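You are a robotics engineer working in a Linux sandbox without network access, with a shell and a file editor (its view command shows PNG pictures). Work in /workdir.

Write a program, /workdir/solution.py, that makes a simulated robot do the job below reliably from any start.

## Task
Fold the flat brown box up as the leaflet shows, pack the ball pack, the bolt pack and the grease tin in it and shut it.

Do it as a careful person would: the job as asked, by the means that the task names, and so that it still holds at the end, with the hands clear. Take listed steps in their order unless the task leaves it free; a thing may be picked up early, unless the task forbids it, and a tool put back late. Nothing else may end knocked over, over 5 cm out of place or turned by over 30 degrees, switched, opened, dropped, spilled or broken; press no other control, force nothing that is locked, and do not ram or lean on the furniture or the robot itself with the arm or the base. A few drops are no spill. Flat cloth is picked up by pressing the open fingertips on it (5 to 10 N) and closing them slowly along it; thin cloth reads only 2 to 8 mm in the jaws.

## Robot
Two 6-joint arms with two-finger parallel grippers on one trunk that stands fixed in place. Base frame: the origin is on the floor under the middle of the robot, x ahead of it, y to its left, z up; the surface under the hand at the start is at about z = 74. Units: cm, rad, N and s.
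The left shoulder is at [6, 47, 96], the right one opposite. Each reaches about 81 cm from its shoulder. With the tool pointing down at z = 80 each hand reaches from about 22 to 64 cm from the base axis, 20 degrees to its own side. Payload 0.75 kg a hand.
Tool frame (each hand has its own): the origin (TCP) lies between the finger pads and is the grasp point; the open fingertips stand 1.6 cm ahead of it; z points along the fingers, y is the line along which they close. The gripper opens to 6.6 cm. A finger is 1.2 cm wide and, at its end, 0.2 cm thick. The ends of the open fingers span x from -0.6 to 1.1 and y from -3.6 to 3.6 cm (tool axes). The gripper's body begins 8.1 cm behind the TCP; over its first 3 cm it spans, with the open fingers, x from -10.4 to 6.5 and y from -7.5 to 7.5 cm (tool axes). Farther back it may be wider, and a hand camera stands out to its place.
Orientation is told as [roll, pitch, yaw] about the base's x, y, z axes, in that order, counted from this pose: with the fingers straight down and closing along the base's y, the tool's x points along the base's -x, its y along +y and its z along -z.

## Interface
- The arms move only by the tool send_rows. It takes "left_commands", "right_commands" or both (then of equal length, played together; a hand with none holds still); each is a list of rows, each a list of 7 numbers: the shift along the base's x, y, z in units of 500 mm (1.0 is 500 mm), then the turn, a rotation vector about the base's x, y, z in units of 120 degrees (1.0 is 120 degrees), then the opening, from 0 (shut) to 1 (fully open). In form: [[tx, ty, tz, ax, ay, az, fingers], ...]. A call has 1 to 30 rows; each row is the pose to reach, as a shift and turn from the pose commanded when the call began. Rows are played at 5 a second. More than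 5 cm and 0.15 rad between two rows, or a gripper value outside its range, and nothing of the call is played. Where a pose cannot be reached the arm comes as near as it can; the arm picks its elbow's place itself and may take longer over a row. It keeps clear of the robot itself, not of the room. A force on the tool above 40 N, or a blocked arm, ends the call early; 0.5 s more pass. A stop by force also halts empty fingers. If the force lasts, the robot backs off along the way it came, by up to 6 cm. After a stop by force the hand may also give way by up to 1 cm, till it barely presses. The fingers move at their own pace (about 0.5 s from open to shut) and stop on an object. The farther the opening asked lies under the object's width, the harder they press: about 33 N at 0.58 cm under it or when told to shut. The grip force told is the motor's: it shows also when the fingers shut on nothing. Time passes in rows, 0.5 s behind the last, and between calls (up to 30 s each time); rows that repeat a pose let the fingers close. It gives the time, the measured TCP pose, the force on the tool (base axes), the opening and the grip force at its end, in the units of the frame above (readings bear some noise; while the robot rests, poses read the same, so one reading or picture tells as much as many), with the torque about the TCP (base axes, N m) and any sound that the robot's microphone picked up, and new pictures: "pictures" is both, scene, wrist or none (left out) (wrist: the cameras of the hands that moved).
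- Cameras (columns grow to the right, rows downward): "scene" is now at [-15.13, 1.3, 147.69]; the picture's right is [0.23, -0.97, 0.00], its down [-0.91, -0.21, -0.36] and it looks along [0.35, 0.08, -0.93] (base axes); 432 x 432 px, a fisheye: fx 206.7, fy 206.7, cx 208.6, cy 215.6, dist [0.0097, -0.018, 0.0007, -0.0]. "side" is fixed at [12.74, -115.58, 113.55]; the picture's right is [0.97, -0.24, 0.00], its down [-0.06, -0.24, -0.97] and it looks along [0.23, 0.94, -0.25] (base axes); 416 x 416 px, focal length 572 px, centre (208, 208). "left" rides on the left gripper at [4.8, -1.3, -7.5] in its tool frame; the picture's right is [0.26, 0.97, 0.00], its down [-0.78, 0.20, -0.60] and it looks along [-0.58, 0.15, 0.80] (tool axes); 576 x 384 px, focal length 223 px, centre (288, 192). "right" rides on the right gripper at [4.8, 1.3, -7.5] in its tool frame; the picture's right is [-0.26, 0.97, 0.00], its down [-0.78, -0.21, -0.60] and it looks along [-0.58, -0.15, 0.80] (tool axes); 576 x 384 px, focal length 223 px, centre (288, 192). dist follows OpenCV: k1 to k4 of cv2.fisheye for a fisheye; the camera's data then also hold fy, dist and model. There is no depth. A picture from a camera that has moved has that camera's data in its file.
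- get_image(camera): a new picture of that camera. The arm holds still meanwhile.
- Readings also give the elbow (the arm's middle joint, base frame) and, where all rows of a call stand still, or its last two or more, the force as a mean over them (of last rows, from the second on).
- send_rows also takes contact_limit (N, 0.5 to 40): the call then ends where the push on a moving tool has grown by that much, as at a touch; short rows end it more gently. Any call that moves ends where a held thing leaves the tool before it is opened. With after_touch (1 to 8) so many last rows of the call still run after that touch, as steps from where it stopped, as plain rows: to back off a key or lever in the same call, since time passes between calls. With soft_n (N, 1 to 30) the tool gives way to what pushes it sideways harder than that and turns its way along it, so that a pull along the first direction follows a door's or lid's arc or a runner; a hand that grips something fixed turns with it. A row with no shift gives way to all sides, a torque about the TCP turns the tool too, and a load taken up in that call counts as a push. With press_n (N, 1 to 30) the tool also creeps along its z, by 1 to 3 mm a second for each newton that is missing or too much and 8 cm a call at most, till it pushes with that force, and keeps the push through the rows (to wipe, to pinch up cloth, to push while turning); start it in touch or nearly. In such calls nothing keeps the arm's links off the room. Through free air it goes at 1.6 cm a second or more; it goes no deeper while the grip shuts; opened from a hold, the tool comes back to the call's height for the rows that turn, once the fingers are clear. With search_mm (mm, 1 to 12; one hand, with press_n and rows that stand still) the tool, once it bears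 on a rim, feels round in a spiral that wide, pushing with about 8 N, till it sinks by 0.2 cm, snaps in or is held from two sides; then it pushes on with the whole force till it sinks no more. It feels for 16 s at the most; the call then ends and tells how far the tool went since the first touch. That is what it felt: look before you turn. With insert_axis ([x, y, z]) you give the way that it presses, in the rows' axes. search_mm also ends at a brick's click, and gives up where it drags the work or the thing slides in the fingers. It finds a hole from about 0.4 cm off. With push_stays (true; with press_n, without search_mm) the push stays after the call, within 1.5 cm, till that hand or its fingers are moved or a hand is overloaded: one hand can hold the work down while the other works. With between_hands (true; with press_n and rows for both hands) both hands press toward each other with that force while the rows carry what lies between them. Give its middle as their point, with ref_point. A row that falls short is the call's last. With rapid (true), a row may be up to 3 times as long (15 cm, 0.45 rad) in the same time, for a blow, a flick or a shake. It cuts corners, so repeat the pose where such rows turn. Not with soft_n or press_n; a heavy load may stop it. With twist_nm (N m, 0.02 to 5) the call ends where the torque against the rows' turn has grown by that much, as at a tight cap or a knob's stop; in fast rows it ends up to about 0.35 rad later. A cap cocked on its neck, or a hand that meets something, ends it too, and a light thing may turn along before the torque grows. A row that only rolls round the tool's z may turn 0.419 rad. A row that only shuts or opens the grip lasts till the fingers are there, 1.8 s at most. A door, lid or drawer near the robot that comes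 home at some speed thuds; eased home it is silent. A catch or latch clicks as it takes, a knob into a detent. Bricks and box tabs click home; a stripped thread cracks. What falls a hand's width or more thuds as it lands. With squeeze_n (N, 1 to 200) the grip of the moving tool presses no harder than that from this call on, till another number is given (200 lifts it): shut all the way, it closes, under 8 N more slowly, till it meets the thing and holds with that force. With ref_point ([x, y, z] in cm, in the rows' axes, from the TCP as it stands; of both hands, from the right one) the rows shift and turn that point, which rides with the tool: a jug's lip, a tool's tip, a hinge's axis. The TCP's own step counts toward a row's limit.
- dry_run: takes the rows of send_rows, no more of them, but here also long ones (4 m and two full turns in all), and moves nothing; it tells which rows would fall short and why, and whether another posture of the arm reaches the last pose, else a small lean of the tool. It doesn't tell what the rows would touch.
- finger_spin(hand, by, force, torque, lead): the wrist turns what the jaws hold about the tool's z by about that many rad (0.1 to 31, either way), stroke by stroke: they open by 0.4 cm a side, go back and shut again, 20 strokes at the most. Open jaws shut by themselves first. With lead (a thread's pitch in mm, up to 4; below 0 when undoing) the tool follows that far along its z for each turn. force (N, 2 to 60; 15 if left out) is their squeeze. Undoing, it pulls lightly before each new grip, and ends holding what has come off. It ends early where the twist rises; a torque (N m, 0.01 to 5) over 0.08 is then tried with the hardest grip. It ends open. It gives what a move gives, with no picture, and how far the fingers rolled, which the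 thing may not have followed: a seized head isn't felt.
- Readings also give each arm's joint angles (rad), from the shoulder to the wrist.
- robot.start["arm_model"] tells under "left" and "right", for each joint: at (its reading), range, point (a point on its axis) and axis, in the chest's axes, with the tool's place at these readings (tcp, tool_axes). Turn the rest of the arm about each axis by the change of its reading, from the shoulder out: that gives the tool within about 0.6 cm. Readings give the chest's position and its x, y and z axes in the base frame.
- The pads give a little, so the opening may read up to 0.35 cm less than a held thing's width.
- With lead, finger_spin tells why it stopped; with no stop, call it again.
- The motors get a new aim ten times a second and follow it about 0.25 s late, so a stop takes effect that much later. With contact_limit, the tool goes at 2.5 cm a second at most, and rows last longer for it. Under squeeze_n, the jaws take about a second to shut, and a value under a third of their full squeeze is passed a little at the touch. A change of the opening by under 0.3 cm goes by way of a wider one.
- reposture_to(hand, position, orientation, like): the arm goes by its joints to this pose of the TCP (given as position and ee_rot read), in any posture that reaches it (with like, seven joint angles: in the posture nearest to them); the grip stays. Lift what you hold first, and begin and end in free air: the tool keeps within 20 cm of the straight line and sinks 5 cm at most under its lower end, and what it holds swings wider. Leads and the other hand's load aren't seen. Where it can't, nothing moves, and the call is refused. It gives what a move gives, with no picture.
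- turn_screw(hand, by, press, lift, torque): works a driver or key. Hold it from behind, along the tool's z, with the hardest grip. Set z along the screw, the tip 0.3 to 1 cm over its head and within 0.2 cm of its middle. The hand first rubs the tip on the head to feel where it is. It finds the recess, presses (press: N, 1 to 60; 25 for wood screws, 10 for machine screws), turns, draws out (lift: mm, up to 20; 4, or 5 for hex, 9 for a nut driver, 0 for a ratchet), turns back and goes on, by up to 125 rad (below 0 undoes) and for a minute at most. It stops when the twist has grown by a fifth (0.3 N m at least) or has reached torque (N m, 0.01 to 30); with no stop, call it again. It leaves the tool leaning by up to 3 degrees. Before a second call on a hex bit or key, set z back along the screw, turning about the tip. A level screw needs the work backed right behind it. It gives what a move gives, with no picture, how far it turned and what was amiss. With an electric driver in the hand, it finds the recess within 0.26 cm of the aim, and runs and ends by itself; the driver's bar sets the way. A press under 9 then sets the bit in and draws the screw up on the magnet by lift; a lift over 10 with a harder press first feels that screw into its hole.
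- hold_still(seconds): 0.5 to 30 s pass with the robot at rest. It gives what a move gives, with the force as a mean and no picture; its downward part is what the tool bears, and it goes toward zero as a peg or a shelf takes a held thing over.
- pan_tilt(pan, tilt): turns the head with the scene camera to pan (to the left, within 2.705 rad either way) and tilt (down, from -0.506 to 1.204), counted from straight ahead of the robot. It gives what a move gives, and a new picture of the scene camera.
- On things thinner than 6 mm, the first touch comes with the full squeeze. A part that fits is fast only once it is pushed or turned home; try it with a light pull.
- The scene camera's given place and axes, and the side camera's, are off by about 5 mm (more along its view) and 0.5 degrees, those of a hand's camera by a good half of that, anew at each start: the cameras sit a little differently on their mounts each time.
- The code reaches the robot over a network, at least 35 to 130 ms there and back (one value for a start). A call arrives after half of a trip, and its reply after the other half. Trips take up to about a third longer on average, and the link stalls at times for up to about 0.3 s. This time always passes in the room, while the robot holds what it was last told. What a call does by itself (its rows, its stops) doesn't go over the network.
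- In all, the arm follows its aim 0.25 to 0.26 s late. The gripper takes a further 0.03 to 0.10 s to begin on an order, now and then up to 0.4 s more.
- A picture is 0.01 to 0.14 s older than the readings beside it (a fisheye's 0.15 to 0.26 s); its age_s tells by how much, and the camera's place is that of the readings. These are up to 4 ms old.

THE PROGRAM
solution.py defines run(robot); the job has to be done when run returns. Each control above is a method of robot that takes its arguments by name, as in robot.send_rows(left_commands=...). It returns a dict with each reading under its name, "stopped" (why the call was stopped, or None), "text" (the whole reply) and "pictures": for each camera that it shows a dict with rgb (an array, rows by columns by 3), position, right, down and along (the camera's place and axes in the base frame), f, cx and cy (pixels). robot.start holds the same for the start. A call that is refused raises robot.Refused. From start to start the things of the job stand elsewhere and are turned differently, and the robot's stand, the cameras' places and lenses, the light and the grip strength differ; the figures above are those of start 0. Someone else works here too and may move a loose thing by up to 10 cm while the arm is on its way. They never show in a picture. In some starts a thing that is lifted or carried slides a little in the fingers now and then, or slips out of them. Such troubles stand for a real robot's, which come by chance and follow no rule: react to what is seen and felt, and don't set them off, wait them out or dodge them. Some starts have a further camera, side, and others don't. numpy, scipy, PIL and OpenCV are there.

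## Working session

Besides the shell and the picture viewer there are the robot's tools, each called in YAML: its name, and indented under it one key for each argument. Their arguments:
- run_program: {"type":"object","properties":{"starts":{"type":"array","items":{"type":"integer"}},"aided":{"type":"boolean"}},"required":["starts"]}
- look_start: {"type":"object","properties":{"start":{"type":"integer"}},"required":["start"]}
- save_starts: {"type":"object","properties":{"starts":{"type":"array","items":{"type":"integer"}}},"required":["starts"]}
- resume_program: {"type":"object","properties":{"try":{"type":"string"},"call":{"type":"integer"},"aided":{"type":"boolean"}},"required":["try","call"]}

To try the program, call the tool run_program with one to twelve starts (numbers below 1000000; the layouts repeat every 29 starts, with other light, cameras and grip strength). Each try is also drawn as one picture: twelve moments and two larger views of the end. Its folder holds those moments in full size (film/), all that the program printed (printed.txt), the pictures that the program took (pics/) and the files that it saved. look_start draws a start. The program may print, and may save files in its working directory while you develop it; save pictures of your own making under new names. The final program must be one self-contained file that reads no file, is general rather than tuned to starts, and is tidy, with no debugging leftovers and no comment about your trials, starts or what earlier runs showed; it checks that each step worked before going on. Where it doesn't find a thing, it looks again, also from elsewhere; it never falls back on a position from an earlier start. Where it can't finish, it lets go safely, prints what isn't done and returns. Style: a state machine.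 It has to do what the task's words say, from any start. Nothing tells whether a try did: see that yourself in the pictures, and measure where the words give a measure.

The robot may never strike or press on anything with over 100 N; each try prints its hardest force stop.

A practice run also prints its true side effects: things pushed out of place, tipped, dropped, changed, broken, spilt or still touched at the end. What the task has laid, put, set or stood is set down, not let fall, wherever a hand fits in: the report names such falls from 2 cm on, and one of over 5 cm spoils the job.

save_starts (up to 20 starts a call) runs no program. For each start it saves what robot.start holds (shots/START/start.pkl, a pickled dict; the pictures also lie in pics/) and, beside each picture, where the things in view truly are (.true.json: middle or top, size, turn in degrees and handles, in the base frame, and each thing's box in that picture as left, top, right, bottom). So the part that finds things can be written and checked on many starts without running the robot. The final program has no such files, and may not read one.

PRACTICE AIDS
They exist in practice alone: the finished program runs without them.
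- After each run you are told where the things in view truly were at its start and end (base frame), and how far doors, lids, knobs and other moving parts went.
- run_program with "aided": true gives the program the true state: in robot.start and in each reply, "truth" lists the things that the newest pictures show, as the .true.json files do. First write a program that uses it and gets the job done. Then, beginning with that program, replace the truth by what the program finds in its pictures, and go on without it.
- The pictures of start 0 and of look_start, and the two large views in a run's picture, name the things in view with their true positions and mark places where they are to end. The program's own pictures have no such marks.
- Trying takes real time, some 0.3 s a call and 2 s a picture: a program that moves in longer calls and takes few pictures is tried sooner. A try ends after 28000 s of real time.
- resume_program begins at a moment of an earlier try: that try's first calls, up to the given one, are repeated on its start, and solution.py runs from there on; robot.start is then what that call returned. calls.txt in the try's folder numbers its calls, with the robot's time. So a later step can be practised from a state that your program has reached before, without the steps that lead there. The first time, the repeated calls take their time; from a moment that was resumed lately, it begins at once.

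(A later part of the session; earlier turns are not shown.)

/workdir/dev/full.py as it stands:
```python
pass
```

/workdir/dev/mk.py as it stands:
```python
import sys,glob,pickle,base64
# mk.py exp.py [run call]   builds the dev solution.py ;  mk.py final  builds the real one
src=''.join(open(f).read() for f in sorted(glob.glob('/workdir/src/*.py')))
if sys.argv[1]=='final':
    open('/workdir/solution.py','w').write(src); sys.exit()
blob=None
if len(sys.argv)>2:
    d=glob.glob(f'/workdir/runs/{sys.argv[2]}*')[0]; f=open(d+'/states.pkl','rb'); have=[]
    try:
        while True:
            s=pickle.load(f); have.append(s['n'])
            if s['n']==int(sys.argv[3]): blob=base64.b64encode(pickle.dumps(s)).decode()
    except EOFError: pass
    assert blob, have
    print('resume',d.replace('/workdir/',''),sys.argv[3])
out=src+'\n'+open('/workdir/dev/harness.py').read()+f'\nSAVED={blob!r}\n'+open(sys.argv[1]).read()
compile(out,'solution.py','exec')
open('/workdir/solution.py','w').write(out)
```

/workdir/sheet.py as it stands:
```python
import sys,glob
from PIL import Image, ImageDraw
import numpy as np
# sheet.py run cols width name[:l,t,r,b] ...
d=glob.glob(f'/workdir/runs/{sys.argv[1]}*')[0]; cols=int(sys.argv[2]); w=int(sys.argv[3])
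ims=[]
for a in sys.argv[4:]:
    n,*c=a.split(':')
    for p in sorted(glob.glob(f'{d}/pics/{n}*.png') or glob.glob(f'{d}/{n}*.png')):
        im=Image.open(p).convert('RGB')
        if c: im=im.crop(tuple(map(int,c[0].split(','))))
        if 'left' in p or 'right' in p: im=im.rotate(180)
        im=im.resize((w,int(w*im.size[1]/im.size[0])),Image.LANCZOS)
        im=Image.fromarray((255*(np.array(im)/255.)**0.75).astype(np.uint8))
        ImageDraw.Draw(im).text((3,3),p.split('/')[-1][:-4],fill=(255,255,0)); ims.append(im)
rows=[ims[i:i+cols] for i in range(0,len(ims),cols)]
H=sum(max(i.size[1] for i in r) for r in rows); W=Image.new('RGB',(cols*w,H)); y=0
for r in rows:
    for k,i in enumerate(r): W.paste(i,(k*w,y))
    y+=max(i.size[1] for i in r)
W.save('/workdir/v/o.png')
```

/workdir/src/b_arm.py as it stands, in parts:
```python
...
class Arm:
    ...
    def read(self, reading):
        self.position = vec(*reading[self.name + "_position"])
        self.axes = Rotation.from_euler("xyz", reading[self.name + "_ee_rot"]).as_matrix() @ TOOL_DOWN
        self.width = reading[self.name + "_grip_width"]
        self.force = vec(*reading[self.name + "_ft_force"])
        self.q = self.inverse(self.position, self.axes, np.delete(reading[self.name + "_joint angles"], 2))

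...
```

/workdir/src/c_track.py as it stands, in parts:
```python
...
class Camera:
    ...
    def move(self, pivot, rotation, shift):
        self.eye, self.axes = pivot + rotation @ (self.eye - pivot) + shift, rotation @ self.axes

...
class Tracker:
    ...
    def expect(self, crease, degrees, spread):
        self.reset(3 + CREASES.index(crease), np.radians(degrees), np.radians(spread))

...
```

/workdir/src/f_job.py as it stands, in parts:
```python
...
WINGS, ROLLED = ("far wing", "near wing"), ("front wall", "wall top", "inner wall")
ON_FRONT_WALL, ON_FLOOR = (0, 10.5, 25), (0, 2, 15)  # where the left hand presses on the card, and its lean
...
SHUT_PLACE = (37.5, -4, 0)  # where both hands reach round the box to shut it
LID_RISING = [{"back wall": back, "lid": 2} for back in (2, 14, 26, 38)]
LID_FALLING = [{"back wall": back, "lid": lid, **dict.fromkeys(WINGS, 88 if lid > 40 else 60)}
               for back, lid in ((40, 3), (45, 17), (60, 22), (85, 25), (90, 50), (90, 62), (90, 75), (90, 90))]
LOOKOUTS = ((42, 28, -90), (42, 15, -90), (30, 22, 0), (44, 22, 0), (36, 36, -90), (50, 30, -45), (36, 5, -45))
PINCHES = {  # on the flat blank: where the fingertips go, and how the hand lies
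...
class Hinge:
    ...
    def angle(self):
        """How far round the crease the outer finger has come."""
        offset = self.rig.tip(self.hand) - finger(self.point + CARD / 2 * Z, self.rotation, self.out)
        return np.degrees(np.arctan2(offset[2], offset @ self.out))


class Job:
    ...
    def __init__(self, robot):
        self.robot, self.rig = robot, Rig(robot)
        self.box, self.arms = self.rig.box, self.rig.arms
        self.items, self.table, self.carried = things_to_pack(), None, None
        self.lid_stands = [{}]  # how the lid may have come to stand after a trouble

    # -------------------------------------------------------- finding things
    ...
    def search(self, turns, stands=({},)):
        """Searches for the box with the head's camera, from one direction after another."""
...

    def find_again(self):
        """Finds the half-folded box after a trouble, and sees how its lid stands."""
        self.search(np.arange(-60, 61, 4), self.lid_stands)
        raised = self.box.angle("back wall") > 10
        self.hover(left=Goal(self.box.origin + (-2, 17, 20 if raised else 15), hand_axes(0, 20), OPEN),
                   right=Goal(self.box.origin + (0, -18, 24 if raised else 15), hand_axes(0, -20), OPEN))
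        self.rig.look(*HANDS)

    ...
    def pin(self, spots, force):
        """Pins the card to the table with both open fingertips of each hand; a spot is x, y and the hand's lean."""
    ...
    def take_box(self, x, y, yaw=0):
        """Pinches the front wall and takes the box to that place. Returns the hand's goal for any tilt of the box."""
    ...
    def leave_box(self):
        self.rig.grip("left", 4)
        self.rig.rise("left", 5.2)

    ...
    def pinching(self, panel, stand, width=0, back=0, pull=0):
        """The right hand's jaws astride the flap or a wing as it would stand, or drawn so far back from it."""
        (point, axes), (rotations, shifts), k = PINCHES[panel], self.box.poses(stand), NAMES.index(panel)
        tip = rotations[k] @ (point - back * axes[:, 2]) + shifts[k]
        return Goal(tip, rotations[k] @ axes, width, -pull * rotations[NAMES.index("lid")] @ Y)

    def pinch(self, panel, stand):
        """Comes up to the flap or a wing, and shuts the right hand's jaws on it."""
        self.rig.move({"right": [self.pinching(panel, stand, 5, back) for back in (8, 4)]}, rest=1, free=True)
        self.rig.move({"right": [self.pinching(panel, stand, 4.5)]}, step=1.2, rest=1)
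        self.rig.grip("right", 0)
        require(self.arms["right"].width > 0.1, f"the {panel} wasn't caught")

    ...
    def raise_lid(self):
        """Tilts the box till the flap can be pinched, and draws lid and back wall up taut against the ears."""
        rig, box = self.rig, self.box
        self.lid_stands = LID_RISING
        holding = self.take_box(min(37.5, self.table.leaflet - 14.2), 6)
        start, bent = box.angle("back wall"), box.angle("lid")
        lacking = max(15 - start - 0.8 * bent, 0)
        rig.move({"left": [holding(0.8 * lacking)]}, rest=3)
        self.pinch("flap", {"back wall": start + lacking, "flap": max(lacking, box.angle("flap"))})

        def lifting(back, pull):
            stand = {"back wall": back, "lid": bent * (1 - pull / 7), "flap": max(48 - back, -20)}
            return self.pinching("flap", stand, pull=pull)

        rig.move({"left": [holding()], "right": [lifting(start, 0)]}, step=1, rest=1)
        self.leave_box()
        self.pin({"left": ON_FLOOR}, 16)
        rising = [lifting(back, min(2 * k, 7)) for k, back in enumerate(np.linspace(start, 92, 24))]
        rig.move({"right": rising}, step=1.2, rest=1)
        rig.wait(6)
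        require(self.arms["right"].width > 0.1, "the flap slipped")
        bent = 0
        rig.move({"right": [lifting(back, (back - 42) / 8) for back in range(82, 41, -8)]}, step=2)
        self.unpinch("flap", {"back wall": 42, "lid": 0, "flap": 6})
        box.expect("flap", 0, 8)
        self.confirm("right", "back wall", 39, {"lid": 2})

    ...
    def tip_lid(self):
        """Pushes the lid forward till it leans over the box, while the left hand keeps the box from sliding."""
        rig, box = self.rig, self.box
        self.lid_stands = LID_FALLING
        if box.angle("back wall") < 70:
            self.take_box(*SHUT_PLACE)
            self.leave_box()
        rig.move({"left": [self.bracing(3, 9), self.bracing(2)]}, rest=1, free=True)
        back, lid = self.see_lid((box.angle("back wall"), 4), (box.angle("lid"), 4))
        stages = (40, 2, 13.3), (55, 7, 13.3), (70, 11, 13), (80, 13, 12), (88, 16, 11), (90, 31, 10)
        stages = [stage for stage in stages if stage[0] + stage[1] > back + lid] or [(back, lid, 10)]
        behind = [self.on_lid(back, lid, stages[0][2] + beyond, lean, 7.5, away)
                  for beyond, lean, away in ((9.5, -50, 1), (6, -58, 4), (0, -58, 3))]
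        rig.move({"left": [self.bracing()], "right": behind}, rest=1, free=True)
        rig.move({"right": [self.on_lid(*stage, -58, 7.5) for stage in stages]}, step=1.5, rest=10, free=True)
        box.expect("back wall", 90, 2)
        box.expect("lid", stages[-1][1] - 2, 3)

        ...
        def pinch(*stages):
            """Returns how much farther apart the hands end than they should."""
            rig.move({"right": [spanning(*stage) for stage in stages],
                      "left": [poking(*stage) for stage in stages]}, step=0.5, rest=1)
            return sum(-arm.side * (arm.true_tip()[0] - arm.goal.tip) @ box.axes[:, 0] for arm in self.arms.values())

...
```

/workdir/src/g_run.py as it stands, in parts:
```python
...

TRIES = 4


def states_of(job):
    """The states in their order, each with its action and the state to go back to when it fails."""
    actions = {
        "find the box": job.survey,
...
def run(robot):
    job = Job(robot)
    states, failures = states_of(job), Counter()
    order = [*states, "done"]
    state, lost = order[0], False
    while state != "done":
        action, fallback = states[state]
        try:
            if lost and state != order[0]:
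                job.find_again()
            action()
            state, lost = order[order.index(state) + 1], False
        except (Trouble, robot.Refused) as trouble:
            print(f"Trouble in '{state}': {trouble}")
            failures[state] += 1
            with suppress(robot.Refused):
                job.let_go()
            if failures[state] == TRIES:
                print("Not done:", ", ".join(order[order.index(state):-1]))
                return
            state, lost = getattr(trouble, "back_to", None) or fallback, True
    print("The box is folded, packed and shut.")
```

resume_program:
  try: "runs/067_start58"
  call: 213
  aided: true

```text
start 58: the program ran to its end; ended at 542 s after 58 calls; force stops 0; side effects: none; picture: runs/072_start58/film.png
truly, at the start (base frame, cm): flat brown box middle [39.0, -2.7, 74.1], turned 152.0 degrees; ball pack middle [36.6, 17.8, 75.0], turned -179.0 degrees; flat brown box inside top [38.9, -2.8, 74.3], turned 152.0 degrees; bolt pack middle [42.8, 33.6, 75.0], turned -44.0 degrees; grease tin middle [50.2, 20.5, 75.0], turned -164.0 degrees; flat brown box right back ear middle [24.0, -6.9, 74.1], turned to 0.0 degrees (shut 90.0, open 0.0); flat brown box right side middle [29.0, 2.7, 74.1], turned to -0.0 degrees (shut 90.0, open 0.0); flat brown box back wall middle [33.9, -12.2, 74.1], turned to -0.0 degrees (shut 90.0, open 0.0); flat brown box right front ear middle [34.1, 12.1, 74.1], turned to -0.0 degrees (shut 90.0, open 0.0); flat brown box right lid wing middle [19.9, -16.8, 74.1], turned to 0.0 degrees (shut 90.0, open 0.0); flat brown box lid middle [29.1, -21.3, 74.1], turned to -0.0 degrees (shut 90.0, open 0.0); flat brown box inner wall middle [46.9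, 12.1, 74.1], turned to -0.0 degrees (shut 90.0, open 0.0); flat brown box front wall middle [44.1, 6.9, 74.1], turned to -0.0 degrees (shut 90.0, open 0.0); flat brown box wall top middle [45.5, 9.5, 74.1], turned to -0.0 degrees (shut 90.0, open 0.0); flat brown box left back ear middle [44.0, -17.5, 74.1], turned to 0.0 degrees (shut 90.0, open 0.0); flat brown box left side middle [49.0, -8.0, 74.1], turned to -0.0 degrees (shut 90.0, open 0.0)
truly, at the end (base frame, cm): flat brown box middle [38.3, 4.9, 74.1], turned 180.0 degrees; ball pack middle [36.6, 27.5, 75.0], turned 89.0 degrees; flat brown box inside top [38.3, 4.7, 74.3], turned 180.0 degrees; bolt pack middle [42.8, 33.6, 75.0], turned -44.0 degrees; grease tin middle [50.1, 27.5, 75.0], turned -164.0 degrees; flat brown box lid flap middle [38.1, -18.1, 89.1], turned to 82.1 degrees (shut 90.0, open 0.0); flat brown box lid middle [38.1, -13.3, 82.4], turned to 0.1 degrees (shut 90.0, open 0.0); flat brown box left lid wing middle [47.1, -12.4, 84.1], turned to 68.2 degrees (shut 90.0, open 0.0); flat brown box right lid wing middle [29.2, -12.3, 84.1], turned to 67.9 degrees (shut 90.0, open 0.0); flat brown box wall top middle [38.4, 12.7, 79.5], turned to 88.3 degrees (shut 90.0, open 0.0); flat brown box front wall middle [38.4, 13.0, 76.8], turned to 89.5 degrees (shut 90.0, open 0.0); flat brown box inner wall middle [38.4, 12.3, 76.9], turned to 90.9 degrees (shut 90.0, open 0.0); flat brown box back wall middle [38.2, -5.4, 75.8], turned to 39.3 degrees (shut 90.0, open 0.0); flat brown box right back ear middle [32.5, -3.1, 76.8], turned to 86.0 degrees (shut 90.0, open 0.0); flat brown box left back ear middle [43.9, -3.2, 76.8], turned to 86.4 degrees (shut 90.0, open 0.0); flat brown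 box right side middle [29.6, 4.9, 76.8], turned to 89.7 degrees (shut 90.0, open 0.0)
truly, parts that move: flat brown box right back ear turns from 90 (shut) to 0 (open) degrees: 0 at the start, 0 to 89.5 on the way, 86 at the end; flat brown box right side turns from 90 (shut) to 0 (open) degrees: -0 at the start, -0 to 90 on the way, 89.7 at the end; flat brown box back wall turns from 90 (shut) to 0 (open) degrees: -0 at the start, -1.9 to 87.6 on the way, 39.3 at the end; flat brown box right front ear turns from 90 (shut) to 0 (open) degrees: -0 at the start, -0 to -0 on the way, -0 at the end; flat brown box right lid wing turns from 90 (shut) to 0 (open) degrees: 0 at the start, 0 to 116.5 on the way, 67.9 at the end; flat brown box lid turns from 90 (shut) to 0 (open) degrees: -0 at the start, -2.7 to 8.2 on the way, 0.1 at the end; flat brown box inner wall turns from 90 (shut) to 0 (open) degrees: -0 at the start, -0 to 91.4 on the way, 90.9 at the end; flat brown box front wall turns from 90 (shut) to 0 (open) degrees: -0 at the start, -0 to 89.5 on the way, 89.5 at the end
```

```bash
cd /workdir && sed -e 's/FS=[0-9/]* NS=[0-9/]* FFE=[0-9/]* NFE=[0-9/]* FBE=[0-9/]* NBE=[0-9/]* //' runs/072_start58/log.txt | cut -c1-200; ls runs/072_start58/pics | grep png | tr '\n' ' '
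```

```text
== raise the lid 213 t=397
214 t=401 |l [0.06 7.99 7.13] d[0.06 0.19 -0.37] e0.9 F[1 -1 2] w4.01 |r [-0.06 -15.88 7.49] d[-0.11 0.01 0.12] e0.1 F[-0 -0 -3] w6.58
      est[37.9 0.0] 0.7 T[38.2 -0.1 74.2] 1 FW=90/90 WT=90/89 IW=90/91
215 see left 1 est[37.7 0.0] 1.1 T[38.2 -0.1 74.2] 1 FW=90/90 WT=90/89 IW=90/91
216 t=402 |l [-0.03 8.00 3.27] d[-0.03 0.20 -0.03] e0.5 F[1 -1 2] w4.01 |r [-0.02 -15.86 7.54] d[-0.08 0.03 0.16] e0.1 F[0 0 -3] w6.58
      est[37.7 0.0] 1.1 T[38.2 -0.1 74.2] 1 FW=90/90 WT=90/89 IW=90/91
217 t=404 |l [-0.06 8.01 3.22] d[-0.06 0.21 -0.08] e0.7 F[-1 2 4] w0.85 |r [-0.01 -15.84 7.57] d[-0.07 0.05 0.19] e0.2 F[1 -0 -2] w6.58
      est[37.7 0.0] 1.1 T[38.2 0.2 74.2] 1 FW=90/90 WT=90/89 IW=90/91
218 t=405 |l [-0.06 7.75 3.28] d[-0.06 -0.05 -0.02] e0.4 F[5 -6 -2] w0.85 |r [0.55 -21.80 7.60] d[-0.06 0.08 0.22] e0.3 F[2 0 -1] w6.58
      est[37.5 6.0] 0.0 T[37.9 5.8 74.3] 0 tilt1 FW=90/90 WT=90/89 IW=90/91
219 t=407 |l [-0.16 8.60 3.24] d[-0.16 0.11 -0.07] e0.2 F[4 -4 -3] w0.85 |r [0.56 -21.80 7.64] d[-0.05 0.08 0.26] e0.3 F[1 0 -2] w6.58
      est[37.5 6.0] 0.0 T[37.8 6.3 76.0] 0 tilt13 FW=90/90 WT=90/89 IW=90/91
220 t=411 |l [-0.17 8.63 3.27] d[-0.17 0.14 -0.04] e0.2 F[4 -3 -4] w0.84 |r [-0.18 -33.44 8.63] d[-0.18 0.07 0.02] e0.8 F[-2 -0 2] w5.01
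      est[37.5 6.0] 0.0 T[37.8 6.3 76.1] 0 tilt13 FW=90/90 WT=90/89 IW=90/91 lid=-0/-3
221 t=413 |l [-0.17 8.64 3.29] d[-0.17 0.15 -0.02] e0.2 F[3 -3 -3] w0.84 |r [-0.06 -30.21 6.61] d[-0.06 -0.17 -0.01] e0.1 F[-3 -1 2] w4.48
      est[37.5 6.0] 0.0 T[37.9 6.3 76.1] 0 tilt13 FW=90/90 WT=90/89 IW=90/91 lid=-0/-3
222 t=414 |l [-0.17 8.65 3.29] d[-0.17 0.16 -0.02] e0.2 F[2 -2 -3] w0.84 |r [0.07 -30.05 6.62] d[0.07 -0.01 0.00] e0.5 F[-3 -0 3] w0.18
      est[37.5 6.0] 0.0 T[37.9 6.3 76.1] 0 tilt13 FW=90/90 WT=90/89 IW=90/91 flap=-0/24
223 t=416 |l [-0.16 7.96 3.23] d[-0.16 0.16 -0.07] e0.5 F[-3 4 3] w0.85 |r [0.20 -30.19 1.98] d[0.20 0.10 0.13] e0.3 F[-4 -0 2] w0.18
      est[37.5 6.0] 0.0 T[37.9 6.0 74.3] 0 tilt1 FW=90/90 WT=90/89 IW=90/91 flap=-0/46
224 t=418 |l [-0.16 7.91 3.23] d[-0.16 0.11 -0.07] e0.4 F[1 -1 -0] w3.95 |r [0.21 -30.19 1.96] d[0.21 0.10 0.10] e0.3 F[-4 -1 3] w0.18
      est[37.5 6.0] 0.0 T[37.9 6.0 74.2] 0 FW=90/90 WT=90/88 IW=90/91 flap=-0/46
225 t=420 |l [-0.19 7.92 8.33] d[-0.19 0.12 -0.17] e0.2 F[1 -1 -3] w3.95 |r [0.23 -30.19 1.96] d[0.23 0.10 0.10] e0.3 F[-3 -1 2] w0.18
      est[37.5 6.0] 0.0 T[37.9 6.0 74.2] 0 FW=90/90 WT=90/88 IW=90/91 flap=-0/46
226 t=424 |l [-0.03 2.08 1.86] d[-0.03 0.08 -0.06] e0.0 F[0 -1 2] w6.36 |r [0.29 -30.15 1.94] d[0.29 0.14 0.08] e0.3 F[-2 -0 3] w0.18
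      est[37.5 6.0] 0.0 T[37.9 6.1 74.2] 0 FW=90/90 WT=90/88 IW=90/91 flap=-0/46
227 see left -1 est[37.5 6.0] 0.0 T[37.9 6.1 74.2] 0 FW=90/90 WT=90/88 IW=90/91 flap=-0/46
228 see scene 1 est[37.7 5.9] 0.5 T[37.9 6.1 74.2] 0 FW=90/90 WT=90/88 IW=90/91 flap=-0/46
228 see left -1 est[37.7 5.9] 0.5 T[37.9 6.1 74.2] 0 FW=90/90 WT=90/88 IW=90/91 flap=-0/46
229 t=426 |l [-0.08 2.08 0.33] d[-0.08 0.08 -0.08] e0.8 F[-5 3 15] w6.53 |r [-0.09 -30.10 1.93] d[0.31 0.13 0.07] e0.3 F[-3 -1 3] w0.18
      est[37.7 5.9] 0.5 T[38.0 6.0 74.1] 0 FW=90/90 WT=90/88 IW=90/91 flap=-0/46
231 t=437 |l [-0.03 1.71 0.41] d[-0.03 -0.29 -0.00] e0.8 F[-1 -0 14] w6.60 |r [0.21 -8.18 22.99] d[0.21 -0.03 0.08] e0.4 F[-7 -9 -9] w0.18
      est[37.7 5.9] 0.5 T[38.1 5.6 74.3] 1 tilt1 FW=90/90 WT=90/88 IW=90/91 BW=0/87 lid=-0/6 flap=-0/-21
233 t=446 |l [-0.05 1.74 0.35] d[-0.05 -0.26 -0.06] e1.1 F[-1 -2 14] w6.60 |r [0.10 -25.10 15.68] d[0.10 -0.10 0.04] e0.5 F[2 2 1] w0.17
      est[37.7 5.9] 0.5 T[38.0 5.6 74.1] 1 FW=90/90 WT=90/88 IW=90/91 BW=0/42 flap=-0/5
234 t=448 |l [-0.04 1.74 0.35] d[-0.04 -0.26 -0.06] e1.1 F[-0 -1 13] w6.60 |r [0.11 -25.08 15.69] d[0.11 -0.08 0.06] e0.5 F[1 1 0] w3.00
      est[37.7 5.9] 0.5 T[38.0 5.6 74.1] 1 FW=90/90 WT=90/88 IW=90/91 BW=0/40 flap=-0/3
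235 t=452 |l [-0.04 1.75 0.34] d[-0.04 -0.25 -0.07] e1.1 F[-0 -1 13] w6.60 |r [0.10 -20.27 22.89] d[0.10 -0.27 -0.11] e0.7 F[-5 -4 -1] w6.58
      est[37.7 5.9] 0.5 T[38.0 5.6 74.1] 1 FW=90/90 WT=90/88 IW=90/91 BW=0/39 flap=-0/3
236 favours {'back wall': 15.600000000000001, 'lid': 0.8} {'back wall': 3.9000000000000004, 'lid': 0.2} -> 0.97
236 favours {'back wall': 27.299999999999997, 'lid': 1.4} {'back wall': 15.600000000000001, 'lid': 0.8} -> 0.95
236 favours {'back wall': 39, 'lid': 2} {'back wall': 27.299999999999997, 'lid': 1.4} -> 0.77
236 see right 1 est[37.7 5.6] 0.1 T[38.0 5.6 74.1] 1 FW=90/90 WT=90/88 IW=90/91 BW=39/39 flap=-5/3
237 peek scene est[37.7 5.6] 0.1 T[38.0 5.6 74.1] 1 FW=90/90 WT=90/88 IW=90/91 BW=39/39 flap=-5/3
== fold the near wing 237 t=452
238 t=456 |l [-0.17 2.06 0.34] d[-0.06 -0.27 -0.07] e1.1 F[-1 -2 13] w6.61 |r [-11.83 -23.32 14.26] d[-0.10 0.10 -0.04] e0.4 F[-1 -3 2] w4.98
      est[37.7 5.6] 0.1 T[38.0 5.6 74.1] 1 FW=90/90 WT=90/88 IW=90/91 BW=39/39 flap=-5/3
239 t=458 |l [-0.17 2.06 0.34] d[-0.06 -0.27 -0.07] e1.0 F[0 -1 14] w6.61 |r [-11.20 -20.57 11.57] d[-0.01 -0.07 -0.04] e0.5 F[-2 -3 0] w4.49
      est[37.7 5.6] 0.1 T[38.0 5.6 74.1] 1 FW=90/90 WT=90/88 IW=90/91 BW=39/39 flap=-5/3
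240 t=459 |l [-0.16 2.08 0.34] d[-0.05 -0.26 -0.07] e1.2 F[-1 -1 14] w6.60 |r [-11.15 -20.49 11.61] d[0.04 0.02 -0.01] e1.2 F[-3 -4 3] w0.18
      est[37.7 5.6] 0.1 T[38.0 5.6 74.1] 1 FW=90/90 WT=90/88 IW=90/91 BW=39/41 NWG=0/13 flap=-5/2
241 t=464 |l [-0.16 2.07 0.34] d[-0.05 -0.26 -0.07] e1.0 F[1 -1 13] w6.60 |r [-6.87 -19.15 13.12] d[-0.17 0.08 0.02] e1.1 F[-5 -2 1] w0.17
      est[37.7 5.6] 0.1 T[38.0 5.6 74.1] 1 FW=90/90 WT=90/88 IW=90/91 BW=39/42 NWG=0/116 flap=-5/-9
243 t=475 |l [-0.13 2.09 0.35] d[-0.03 -0.24 -0.06] e1.0 F[-1 -0 14] w6.60 |r [-9.15 -19.14 13.19] d[0.09 -0.02 -0.04] e0.4 F[7 4 -4] w0.17
      est[37.7 5.6] 0.1 T[38.1 5.7 74.1] 1 FW=90/90 WT=90/88 IW=90/91 BW=39/42 NWG=35/70 flap=-5/-3
244 t=476 |l [-0.13 2.10 0.35] d[-0.03 -0.23 -0.06] e1.0 F[0 -2 13] w6.60 |r [-9.16 -19.11 13.22] d[0.09 0.00 -0.02] e0.2 F[-0 0 1] w2.95
      est[37.7 5.6] 0.1 T[38.1 5.7 74.1] 1 FW=90/90 WT=90/88 IW=90/91 BW=39/38 NWG=35/68 flap=-5/-3
245 t=479 |l [-0.13 2.10 0.35] d[-0.03 -0.23 -0.06] e1.0 F[-2 -0 13] w6.60 |r [-11.14 -20.18 22.93] d[0.16 -0.18 -0.07] e0.5 F[-4 -4 -2] w6.57
      est[37.7 5.6] 0.1 T[38.1 5.7 74.1] 1 FW=90/90 WT=90/88 IW=90/91 BW=39/38 NWG=35/68 flap=-5/-3
246 favours {'near wing': 27.200000000000003} {'near wing': 6.800000000000001} -> 0.62
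246 favours {'near wing': 47.599999999999994} {'near wing': 27.200000000000003} -> 0.86
246 favours {'near wing': 68} {'near wing': 47.599999999999994} -> 0.62
246 see right 1 est[37.6 5.4] 0.1 T[38.1 5.7 74.1] 1 FW=90/90 WT=90/88 IW=90/91 BW=40/38 NWG=70/68 flap=-4/-3
247 peek scene est[37.6 5.4] 0.1 T[38.1 5.7 74.1] 1 FW=90/90 WT=90/88 IW=90/91 BW=40/38 NWG=70/68 flap=-4/-3
== fold the far wing 247 t=479
248 t=483 |l [-0.03 2.32 0.34] d[-0.04 -0.23 -0.07] e1.0 F[0 -2 13] w6.61 |r [11.54 -23.26 14.18] d[-0.19 0.24 -0.04] e0.2 F[-0 -0 2] w4.97
      est[37.6 5.4] 0.1 T[38.1 5.7 74.1] 1 FW=90/90 WT=90/88 IW=90/91 BW=40/38 NWG=70/68 flap=-4/-3
249 t=485 |l [-0.03 2.32 0.34] d[-0.04 -0.23 -0.07] e1.0 F[-0 -1 14] w6.61 |r [11.43 -20.56 11.65] d[0.24 -0.00 0.09] e0.4 F[-2 -0 1] w4.50
      est[37.6 5.4] 0.1 T[38.1 5.7 74.1] 1 FW=90/90 WT=90/88 IW=90/91 BW=40/38 NWG=70/68 flap=-4/-3
250 t=486 |l [-0.03 2.33 0.34] d[-0.04 -0.22 -0.07] e1.0 F[-1 -1 13] w6.61 |r [11.36 -20.52 11.61] d[0.17 0.04 0.05] e0.2 F[-7 -2 1] w0.19
      est[37.6 5.4] 0.1 T[38.1 5.7 74.1] 1 FW=90/90 WT=90/88 IW=90/91 BW=40/40 FWG=0/14 NWG=70/68 flap=-4/-3
251 t=492 |l [-0.06 2.30 0.34] d[-0.07 -0.26 -0.07] e1.1 F[-1 -1 13] w6.60 |r [6.96 -19.32 13.20] d[0.26 -0.01 0.14] e0.8 F[8 5 -3] w0.18
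      est[37.6 5.4] 0.1 T[38.0 5.6 74.1] 0 FW=90/90 WT=90/88 IW=90/91 BW=40/40 FWG=0/117 NWG=70/68 flap=-4/-9
253 t=502 |l [-0.08 2.29 0.33] d[-0.09 -0.27 -0.08] e1.1 F[0 -1 12] w6.60 |r [9.24 -19.27 13.30] d[-0.00 -0.07 0.11] e0.4 F[-8 -3 2] w0.18
      est[37.6 5.4] 0.1 T[38.0 5.6 74.1] 0 FW=90/90 WT=90/88 IW=90/91 BW=40/40 FWG=35/70 NWG=70/68 flap=-4/-3
254 t=504 |l [-0.08 2.29 0.33] d[-0.09 -0.27 -0.08] e1.1 F[-1 -1 14] w6.60 |r [9.22 -19.26 13.30] d[-0.02 -0.06 0.11] e0.5 F[0 1 -0] w2.97
      est[37.6 5.4] 0.1 T[38.0 5.6 74.1] 0 FW=90/90 WT=90/88 IW=90/91 BW=40/39 FWG=35/68 NWG=70/68 flap=-4/-3
255 t=506 |l [-0.08 2.30 0.34] d[-0.09 -0.26 -0.07] e1.1 F[-1 -2 13] w6.60 |r [11.36 -20.00 23.08] d[0.06 -0.00 0.08] e0.7 F[-7 -4 -2] w6.61
      est[37.6 5.4] 0.1 T[38.0 5.6 74.1] 0 FW=90/90 WT=90/88 IW=90/91 BW=40/39 FWG=35/68 NWG=70/68 flap=-4/-3
256 favours {'far wing': 27.200000000000003} {'far wing': 6.800000000000001} -> 0.62
256 favours {'far wing': 47.599999999999994} {'far wing': 27.200000000000003} -> 0.92
256 favours {'far wing': 68} {'far wing': 47.599999999999994} -> 0.79
256 see right 1 est[37.8 5.6] -0.3 T[38.0 5.6 74.1] 0 FW=90/90 WT=90/88 IW=90/91 BW=40/39 FWG=67/68 NWG=70/68 flap=-4/-3
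257 peek scene est[37.8 5.6] -0.3 T[38.0 5.6 74.1] 0 FW=90/90 WT=90/88 IW=90/91 BW=40/39 FWG=67/68 NWG=70/68 flap=-4/-3
== fold the flap 257 t=506
258 t=508 |l [-0.14 2.29 10.50] d[0.04 -0.08 0.09] e0.5 F[1 0 -3] w6.61 |r [11.39 -20.08 23.11] d[0.09 -0.00 0.11] e0.7 F[-8 -5 -2] w6.61
      est[37.8 5.6] -0.3 T[38.0 5.6 74.1] 0 FW=90/90 WT=90/88 IW=90/91 BW=40/39 FWG=67/68 NWG=70/68 flap=-4/-3
259 t=510 |l [-0.06 22.02 15.99] d[-0.06 0.02 -0.01] e0.3 F[6 -3 -2] w6.61 |r [11.41 -20.06 23.13] d[0.11 0.01 0.13] e0.7 F[-6 -3 -1] w6.61
      est[37.8 5.6] -0.3 T[38.0 5.6 74.1] 0 FW=90/90 WT=90/88 IW=90/91 BW=40/39 FWG=67/68 NWG=70/68 flap=-4/-3
260 t=514 |l [-0.11 22.04 15.99] d[-0.11 0.04 -0.01] e0.3 F[4 -2 -1] w6.61 |r [-0.14 -29.13 16.95] d[-0.14 -0.03 -0.03] e0.3 F[1 -1 2] w4.99
      est[37.8 5.6] -0.3 T[38.0 5.6 74.1] 0 FW=90/90 WT=90/88 IW=90/91 BW=40/39 FWG=67/68 NWG=70/68 flap=-4/-3
261 t=517 |l [-0.15 22.07 15.98] d[-0.15 0.07 -0.02] e0.3 F[3 -2 -1] w6.61 |r [0.07 -25.87 14.71] d[0.07 -0.02 0.05] e0.3 F[-4 -1 1] w4.54
      est[37.8 5.6] -0.3 T[38.0 5.6 74.1] 0 FW=90/90 WT=90/88 IW=90/91 BW=40/39 FWG=67/68 NWG=70/68 flap=-4/-3
262 t=518 |l [-0.15 22.07 15.99] d[-0.15 0.07 -0.01] e0.3 F[3 -2 -1] w6.61 |r [0.11 -25.85 14.69] d[0.11 -0.01 0.02] e0.3 F[-2 -2 1] w0.17
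      est[37.8 5.6] -0.3 T[38.0 5.7 74.2] 0 FW=90/90 WT=90/88 IW=90/91 BW=40/40 FWG=67/68 NWG=70/68 flap=-4/-4
263 t=524 |l [-0.05 32.65 16.01] d[-0.18 0.10 0.01] e0.3 F[2 -1 -1] w6.61 |r [0.13 -24.18 10.12] d[0.13 0.07 0.08] e0.7 F[-4 -6 4] w0.17
      est[37.8 -5.0] 0.0 T[38.4 -5.1 74.9] 0 tilt5 FW=90/90 WT=90/88 IW=90/91 BW=40/32 FWG=67/68 NWG=70/68 flap=-4/138
265 t=535 |l [0.21 22.69 16.08] d[-0.21 0.14 0.08] e0.3 F[1 -2 -1] w6.61 |r [0.28 -22.76 15.38] d[0.28 -0.03 0.11] e0.2 F[-1 -0 -4] w0.17
      est[37.5 5.0] 0.0 T[38.3 4.8 74.2] -1 FW=90/90 WT=90/88 IW=90/91 BW=40/40 FWG=67/68 NWG=70/68 flap=45/82
266 t=536 |l [0.21 22.69 16.09] d[-0.21 0.14 0.09] e0.3 F[3 -1 -0] w6.61 |r [0.34 -22.64 15.48] d[0.34 0.09 0.21] e0.7 F[1 3 -1] w2.96
      est[37.5 5.0] 0.0 T[38.3 4.9 74.1] 0 FW=90/90 WT=90/88 IW=90/91 BW=40/39 FWG=67/68 NWG=70/68 flap=45/82
267 t=541 |l [0.21 22.70 16.11] d[-0.21 0.15 0.11] e0.3 F[1 -0 -1] w6.61 |r [0.23 -20.10 23.12] d[0.23 -0.10 0.12] e0.3 F[5 4 0] w6.62
      est[37.5 5.0] 0.0 T[38.3 4.9 74.1] 0 FW=90/90 WT=90/88 IW=90/91 BW=40/39 FWG=67/68 NWG=70/68 flap=45/82
269 see right 1 est[37.9 4.9] -1.0 T[38.3 4.9 74.1] 0 FW=90/90 WT=90/88 IW=90/91 BW=40/39 FWG=66/68 NWG=69/68 flap=83/82
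269 see scene 1 est[38.0 4.8] -1.1 T[38.3 4.9 74.1] 0 FW=90/90 WT=90/88 IW=90/91 BW=40/39 FWG=66/68 NWG=69/68 flap=84/82
270 favours {'flap': 33.2} {'flap': 8.3} -> 0.93
270 favours {'flap': 58.099999999999994} {'flap': 33.2} -> 0.97
270 favours {'flap': 83} {'flap': 58.099999999999994} -> 0.92
270 see right 1 est[38.0 4.9] -1.1 T[38.3 4.9 74.1] 0 FW=90/90 WT=90/88 IW=90/91 BW=40/39 FWG=66/68 NWG=69/68 flap=83/82
271 peek scene est[38.0 4.9] -1.1 T[38.3 4.9 74.1] 0 FW=90/90 WT=90/88 IW=90/91 BW=40/39 FWG=66/68 NWG=69/68 flap=83/82
END 271 t=541 est[38.0 4.9] -1.1 T[38.3 4.9 74.1] 0 FW=90/90 WT=90/88 IW=90/91 BW=40/39 FWG=66/68 NWG=69/68 flap=83/82
253_scene.png 254_left.png 255_left.png 256_left.png 257_left.png 258_left.png 259_left.png 260_right.png 261_right.png 262_right.png 263_left.png 263_right.png 264_left.png 266_left.png 267_left.png 268_left.png 269_scene.png 270_left.png 271_right.png 272_right.png 274_right.png 276_right.png 277_right.png 278_right.png 279_scene.png 280_right.png 281_right.png 282_right.png 283_right.png 285_right.png 286_right.png 288_right.png 289_right.png 290_scene.png 291_right.png 292_right.png 293_right.png 294_right.png 296_right.png 297_right.png 298_right.png 300_right.png 301_scene.png 302_left.png 303_left.png 304_right.png 305_right.png 306_right.png 307_right.png 310_right.png 311_right.png 312_right.png 313_right.png 314_scene.png 315_right.png 316_scene.png 
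```

```bash
cd /workdir && python3 sheet.py 072_start58 3 480 260_right 261_right 262_right 259_left 268_left 269_scene; grep -n "263\|222\|221" runs/072_start58/calls.txt | head; ls runs/072_start58/film
```

```text
126:126 222.4 s send_rows
152:152 263.9 s send_rows
221:221 412.8 s send_rows
222:222 414.3 s send_rows
263:263 524.2 s send_rows
00_396s.png
01_397s.png
02_418s.png
03_446s.png
04_452s.png
05_476s.png
06_479s.png
07_506s.png
08_506s.png
09_541s.png
10_542s.png
11_542s.png
```

View /workdir/v/o.png

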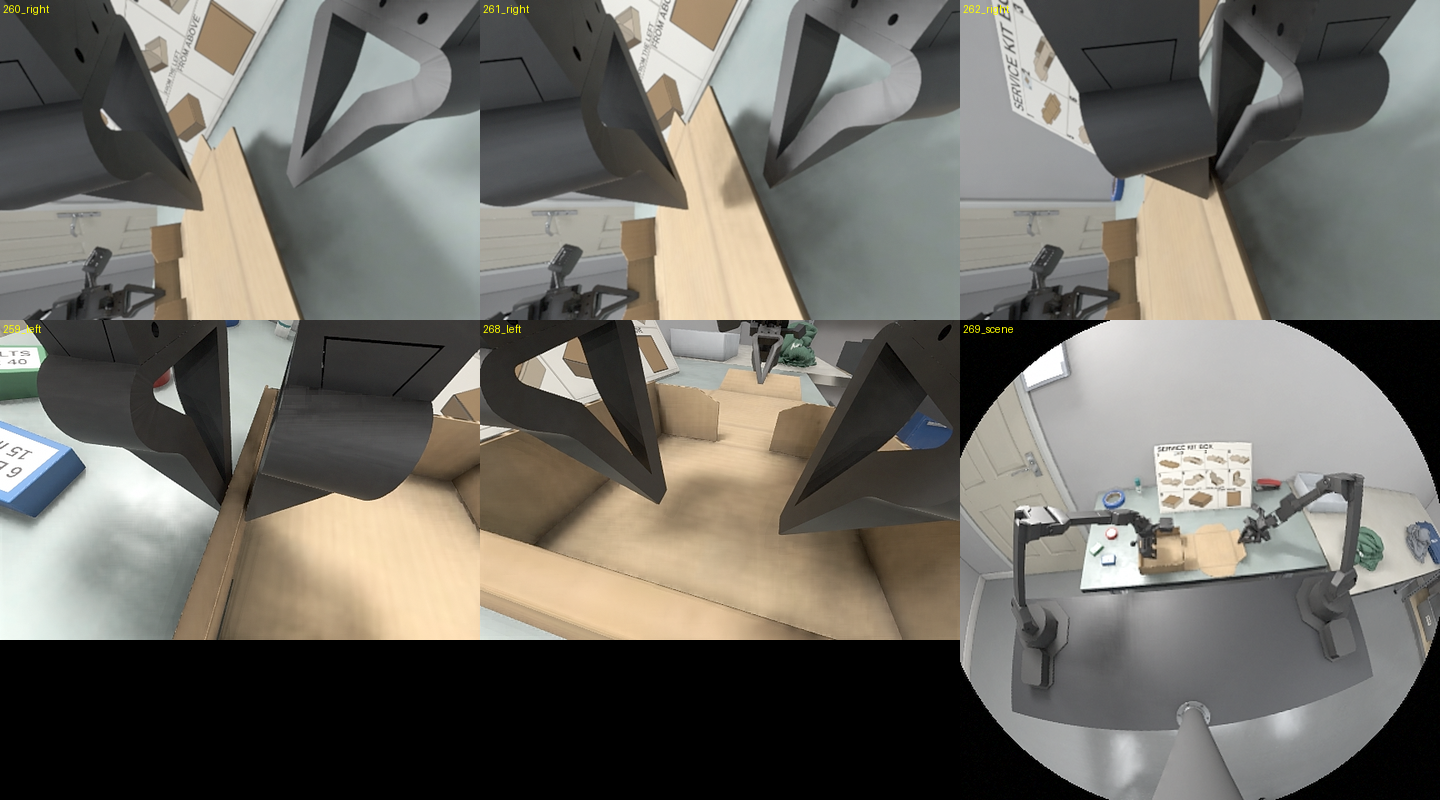

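```bash
cd /workdir && python3 - <<'E'
p='src/f_job.py'; s=open(p).read()
def rep(a,b,n=1):
    global s
    assert s.count(a)==n,(a,s.count(a)); s=s.replace(a,b)
def cut(a,b,new=''):
    global s
    i=s.index(a); j=s.index(b,i); s=s[:i]+new+s[j:]
cut('LID_RISING = [','LOOKOUTS =')
rep('''        self.lid_stands = [{}]  # how the lid may have come to stand after a trouble
''','')
rep('''    def find_again(self):
        """Finds the half-folded box after a trouble, and sees how its lid stands."""
        self.search(np.arange(-60, 61, 4), self.lid_stands)
''','''    def find_again(self, stands):
        """Finds the half-folded box after a trouble, and sees in which of these ways its lid stands."""
        self.search(np.arange(-60, 61, 4), stands)
''')
rep('''        self.lid_stands = LID_FALLING
''','')
cut('        self.lid_stands = LID_RISING\n','        rising = [lifting(','''        holding = self.take_box(min(37.5, self.table.leaflet - 14.2), 6)
        start, bent = max(box.angle("back wall"), 0), box.angle("lid")
        raised = max(start, 15 - 0.8 * bent)
        rig.move({"left": [holding(0.8 * (raised - start))]}, rest=3)
        self.pinch("flap", {"back wall": raised, "flap": max(30 - raised - bent, box.angle("flap"))})

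        def lifting(back, pull):
            stand = {"back wall": back, "lid": bent * (1 - pull / 7), "flap": max(48 - back, -20)}
            return self.pinching("flap", stand, pull=pull)

        rig.move({"left": [holding()], "right": [lifting(start, 0)]}, step=1, rest=1)
        box.expect("flap", 46 - start, 3)
        self.leave_box()
        self.pin({"left": ON_FLOOR}, 16)
''')
rep('box.expect("flap", 0, 8)\n','box.expect("flap", 2, 4)\n')
open(p,'w').write(s)
p='src/g_run.py'; s=open(p).read()
rep('''TRIES = 4
''','''TRIES = 4
RISING = [{"back wall": back, "lid": 2, "flap": flap} for back, flap in ((0, 0), (2, 22), (14, 10), (26, 2), (38, 2))]
FALLING = [{"back wall": back, "lid": lid, **dict.fromkeys(WINGS, 88 if lid > 40 else 60)}
           for back, lid in ((40, 3), (45, 17), (60, 22), (85, 25), (90, 50), (90, 62), (90, 75), (90, 90))]
LID_STANDS = {"raise the lid": RISING, "tip the lid over": FALLING, "tuck in the flap": FALLING}  # on coming back
''')
rep('job.find_again()','job.find_again(LID_STANDS.get(state, [{}]))')
open(p,'w').write(s)
E
awk 'length>120{print FILENAME": "FNR}' src/*.py; grep -n "def search" -A3 src/f_job.py; python3 dev/mk.py dev/full.py && python3 dev/fake.py 2 | tr ';' '\n' | tail -22 | cut -c1-200
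```

```text
69:    def search(self, turns, stands=({},)):
70-        """Searches for the box with the head's camera, from one direction after another."""
71-        self.park()
72-        for pan, tilt in ((-0.1, 1.0), (-0.4, 0.8), (0.2, 1.2)):
  left box inner wall=1.3
== lock its tabs 182 t=360
 == raise the lid 195 t=380
 == fold the near wing 217 t=435
  right box flap=0.6
== fold the far wing 226 t=461
  right box flap=0.6
== fold the flap 235 t=487
  right box flap=0.1 right box lid=0.1
== pack the ball pack 248 t=523
 == pack the bolt pack 262 t=544
 == pack the grease tin 276 t=567
 == tip the lid over 290 t=589
  right box flap=0.2 right box lid=0.2
== tuck in the wings 303 t=619
  left box near wing=1.5 right box far wing=1.5
== tuck in the flap 315 t=643
 == press the lid shut 323 t=658
  gap=2.5
== take the hands away and see that it stays shut 328 t=673
 END 331 t=684 est[37.5 -4.0] 0.0 FS=90 NS=90 FFE=90 NFE=90 F
```

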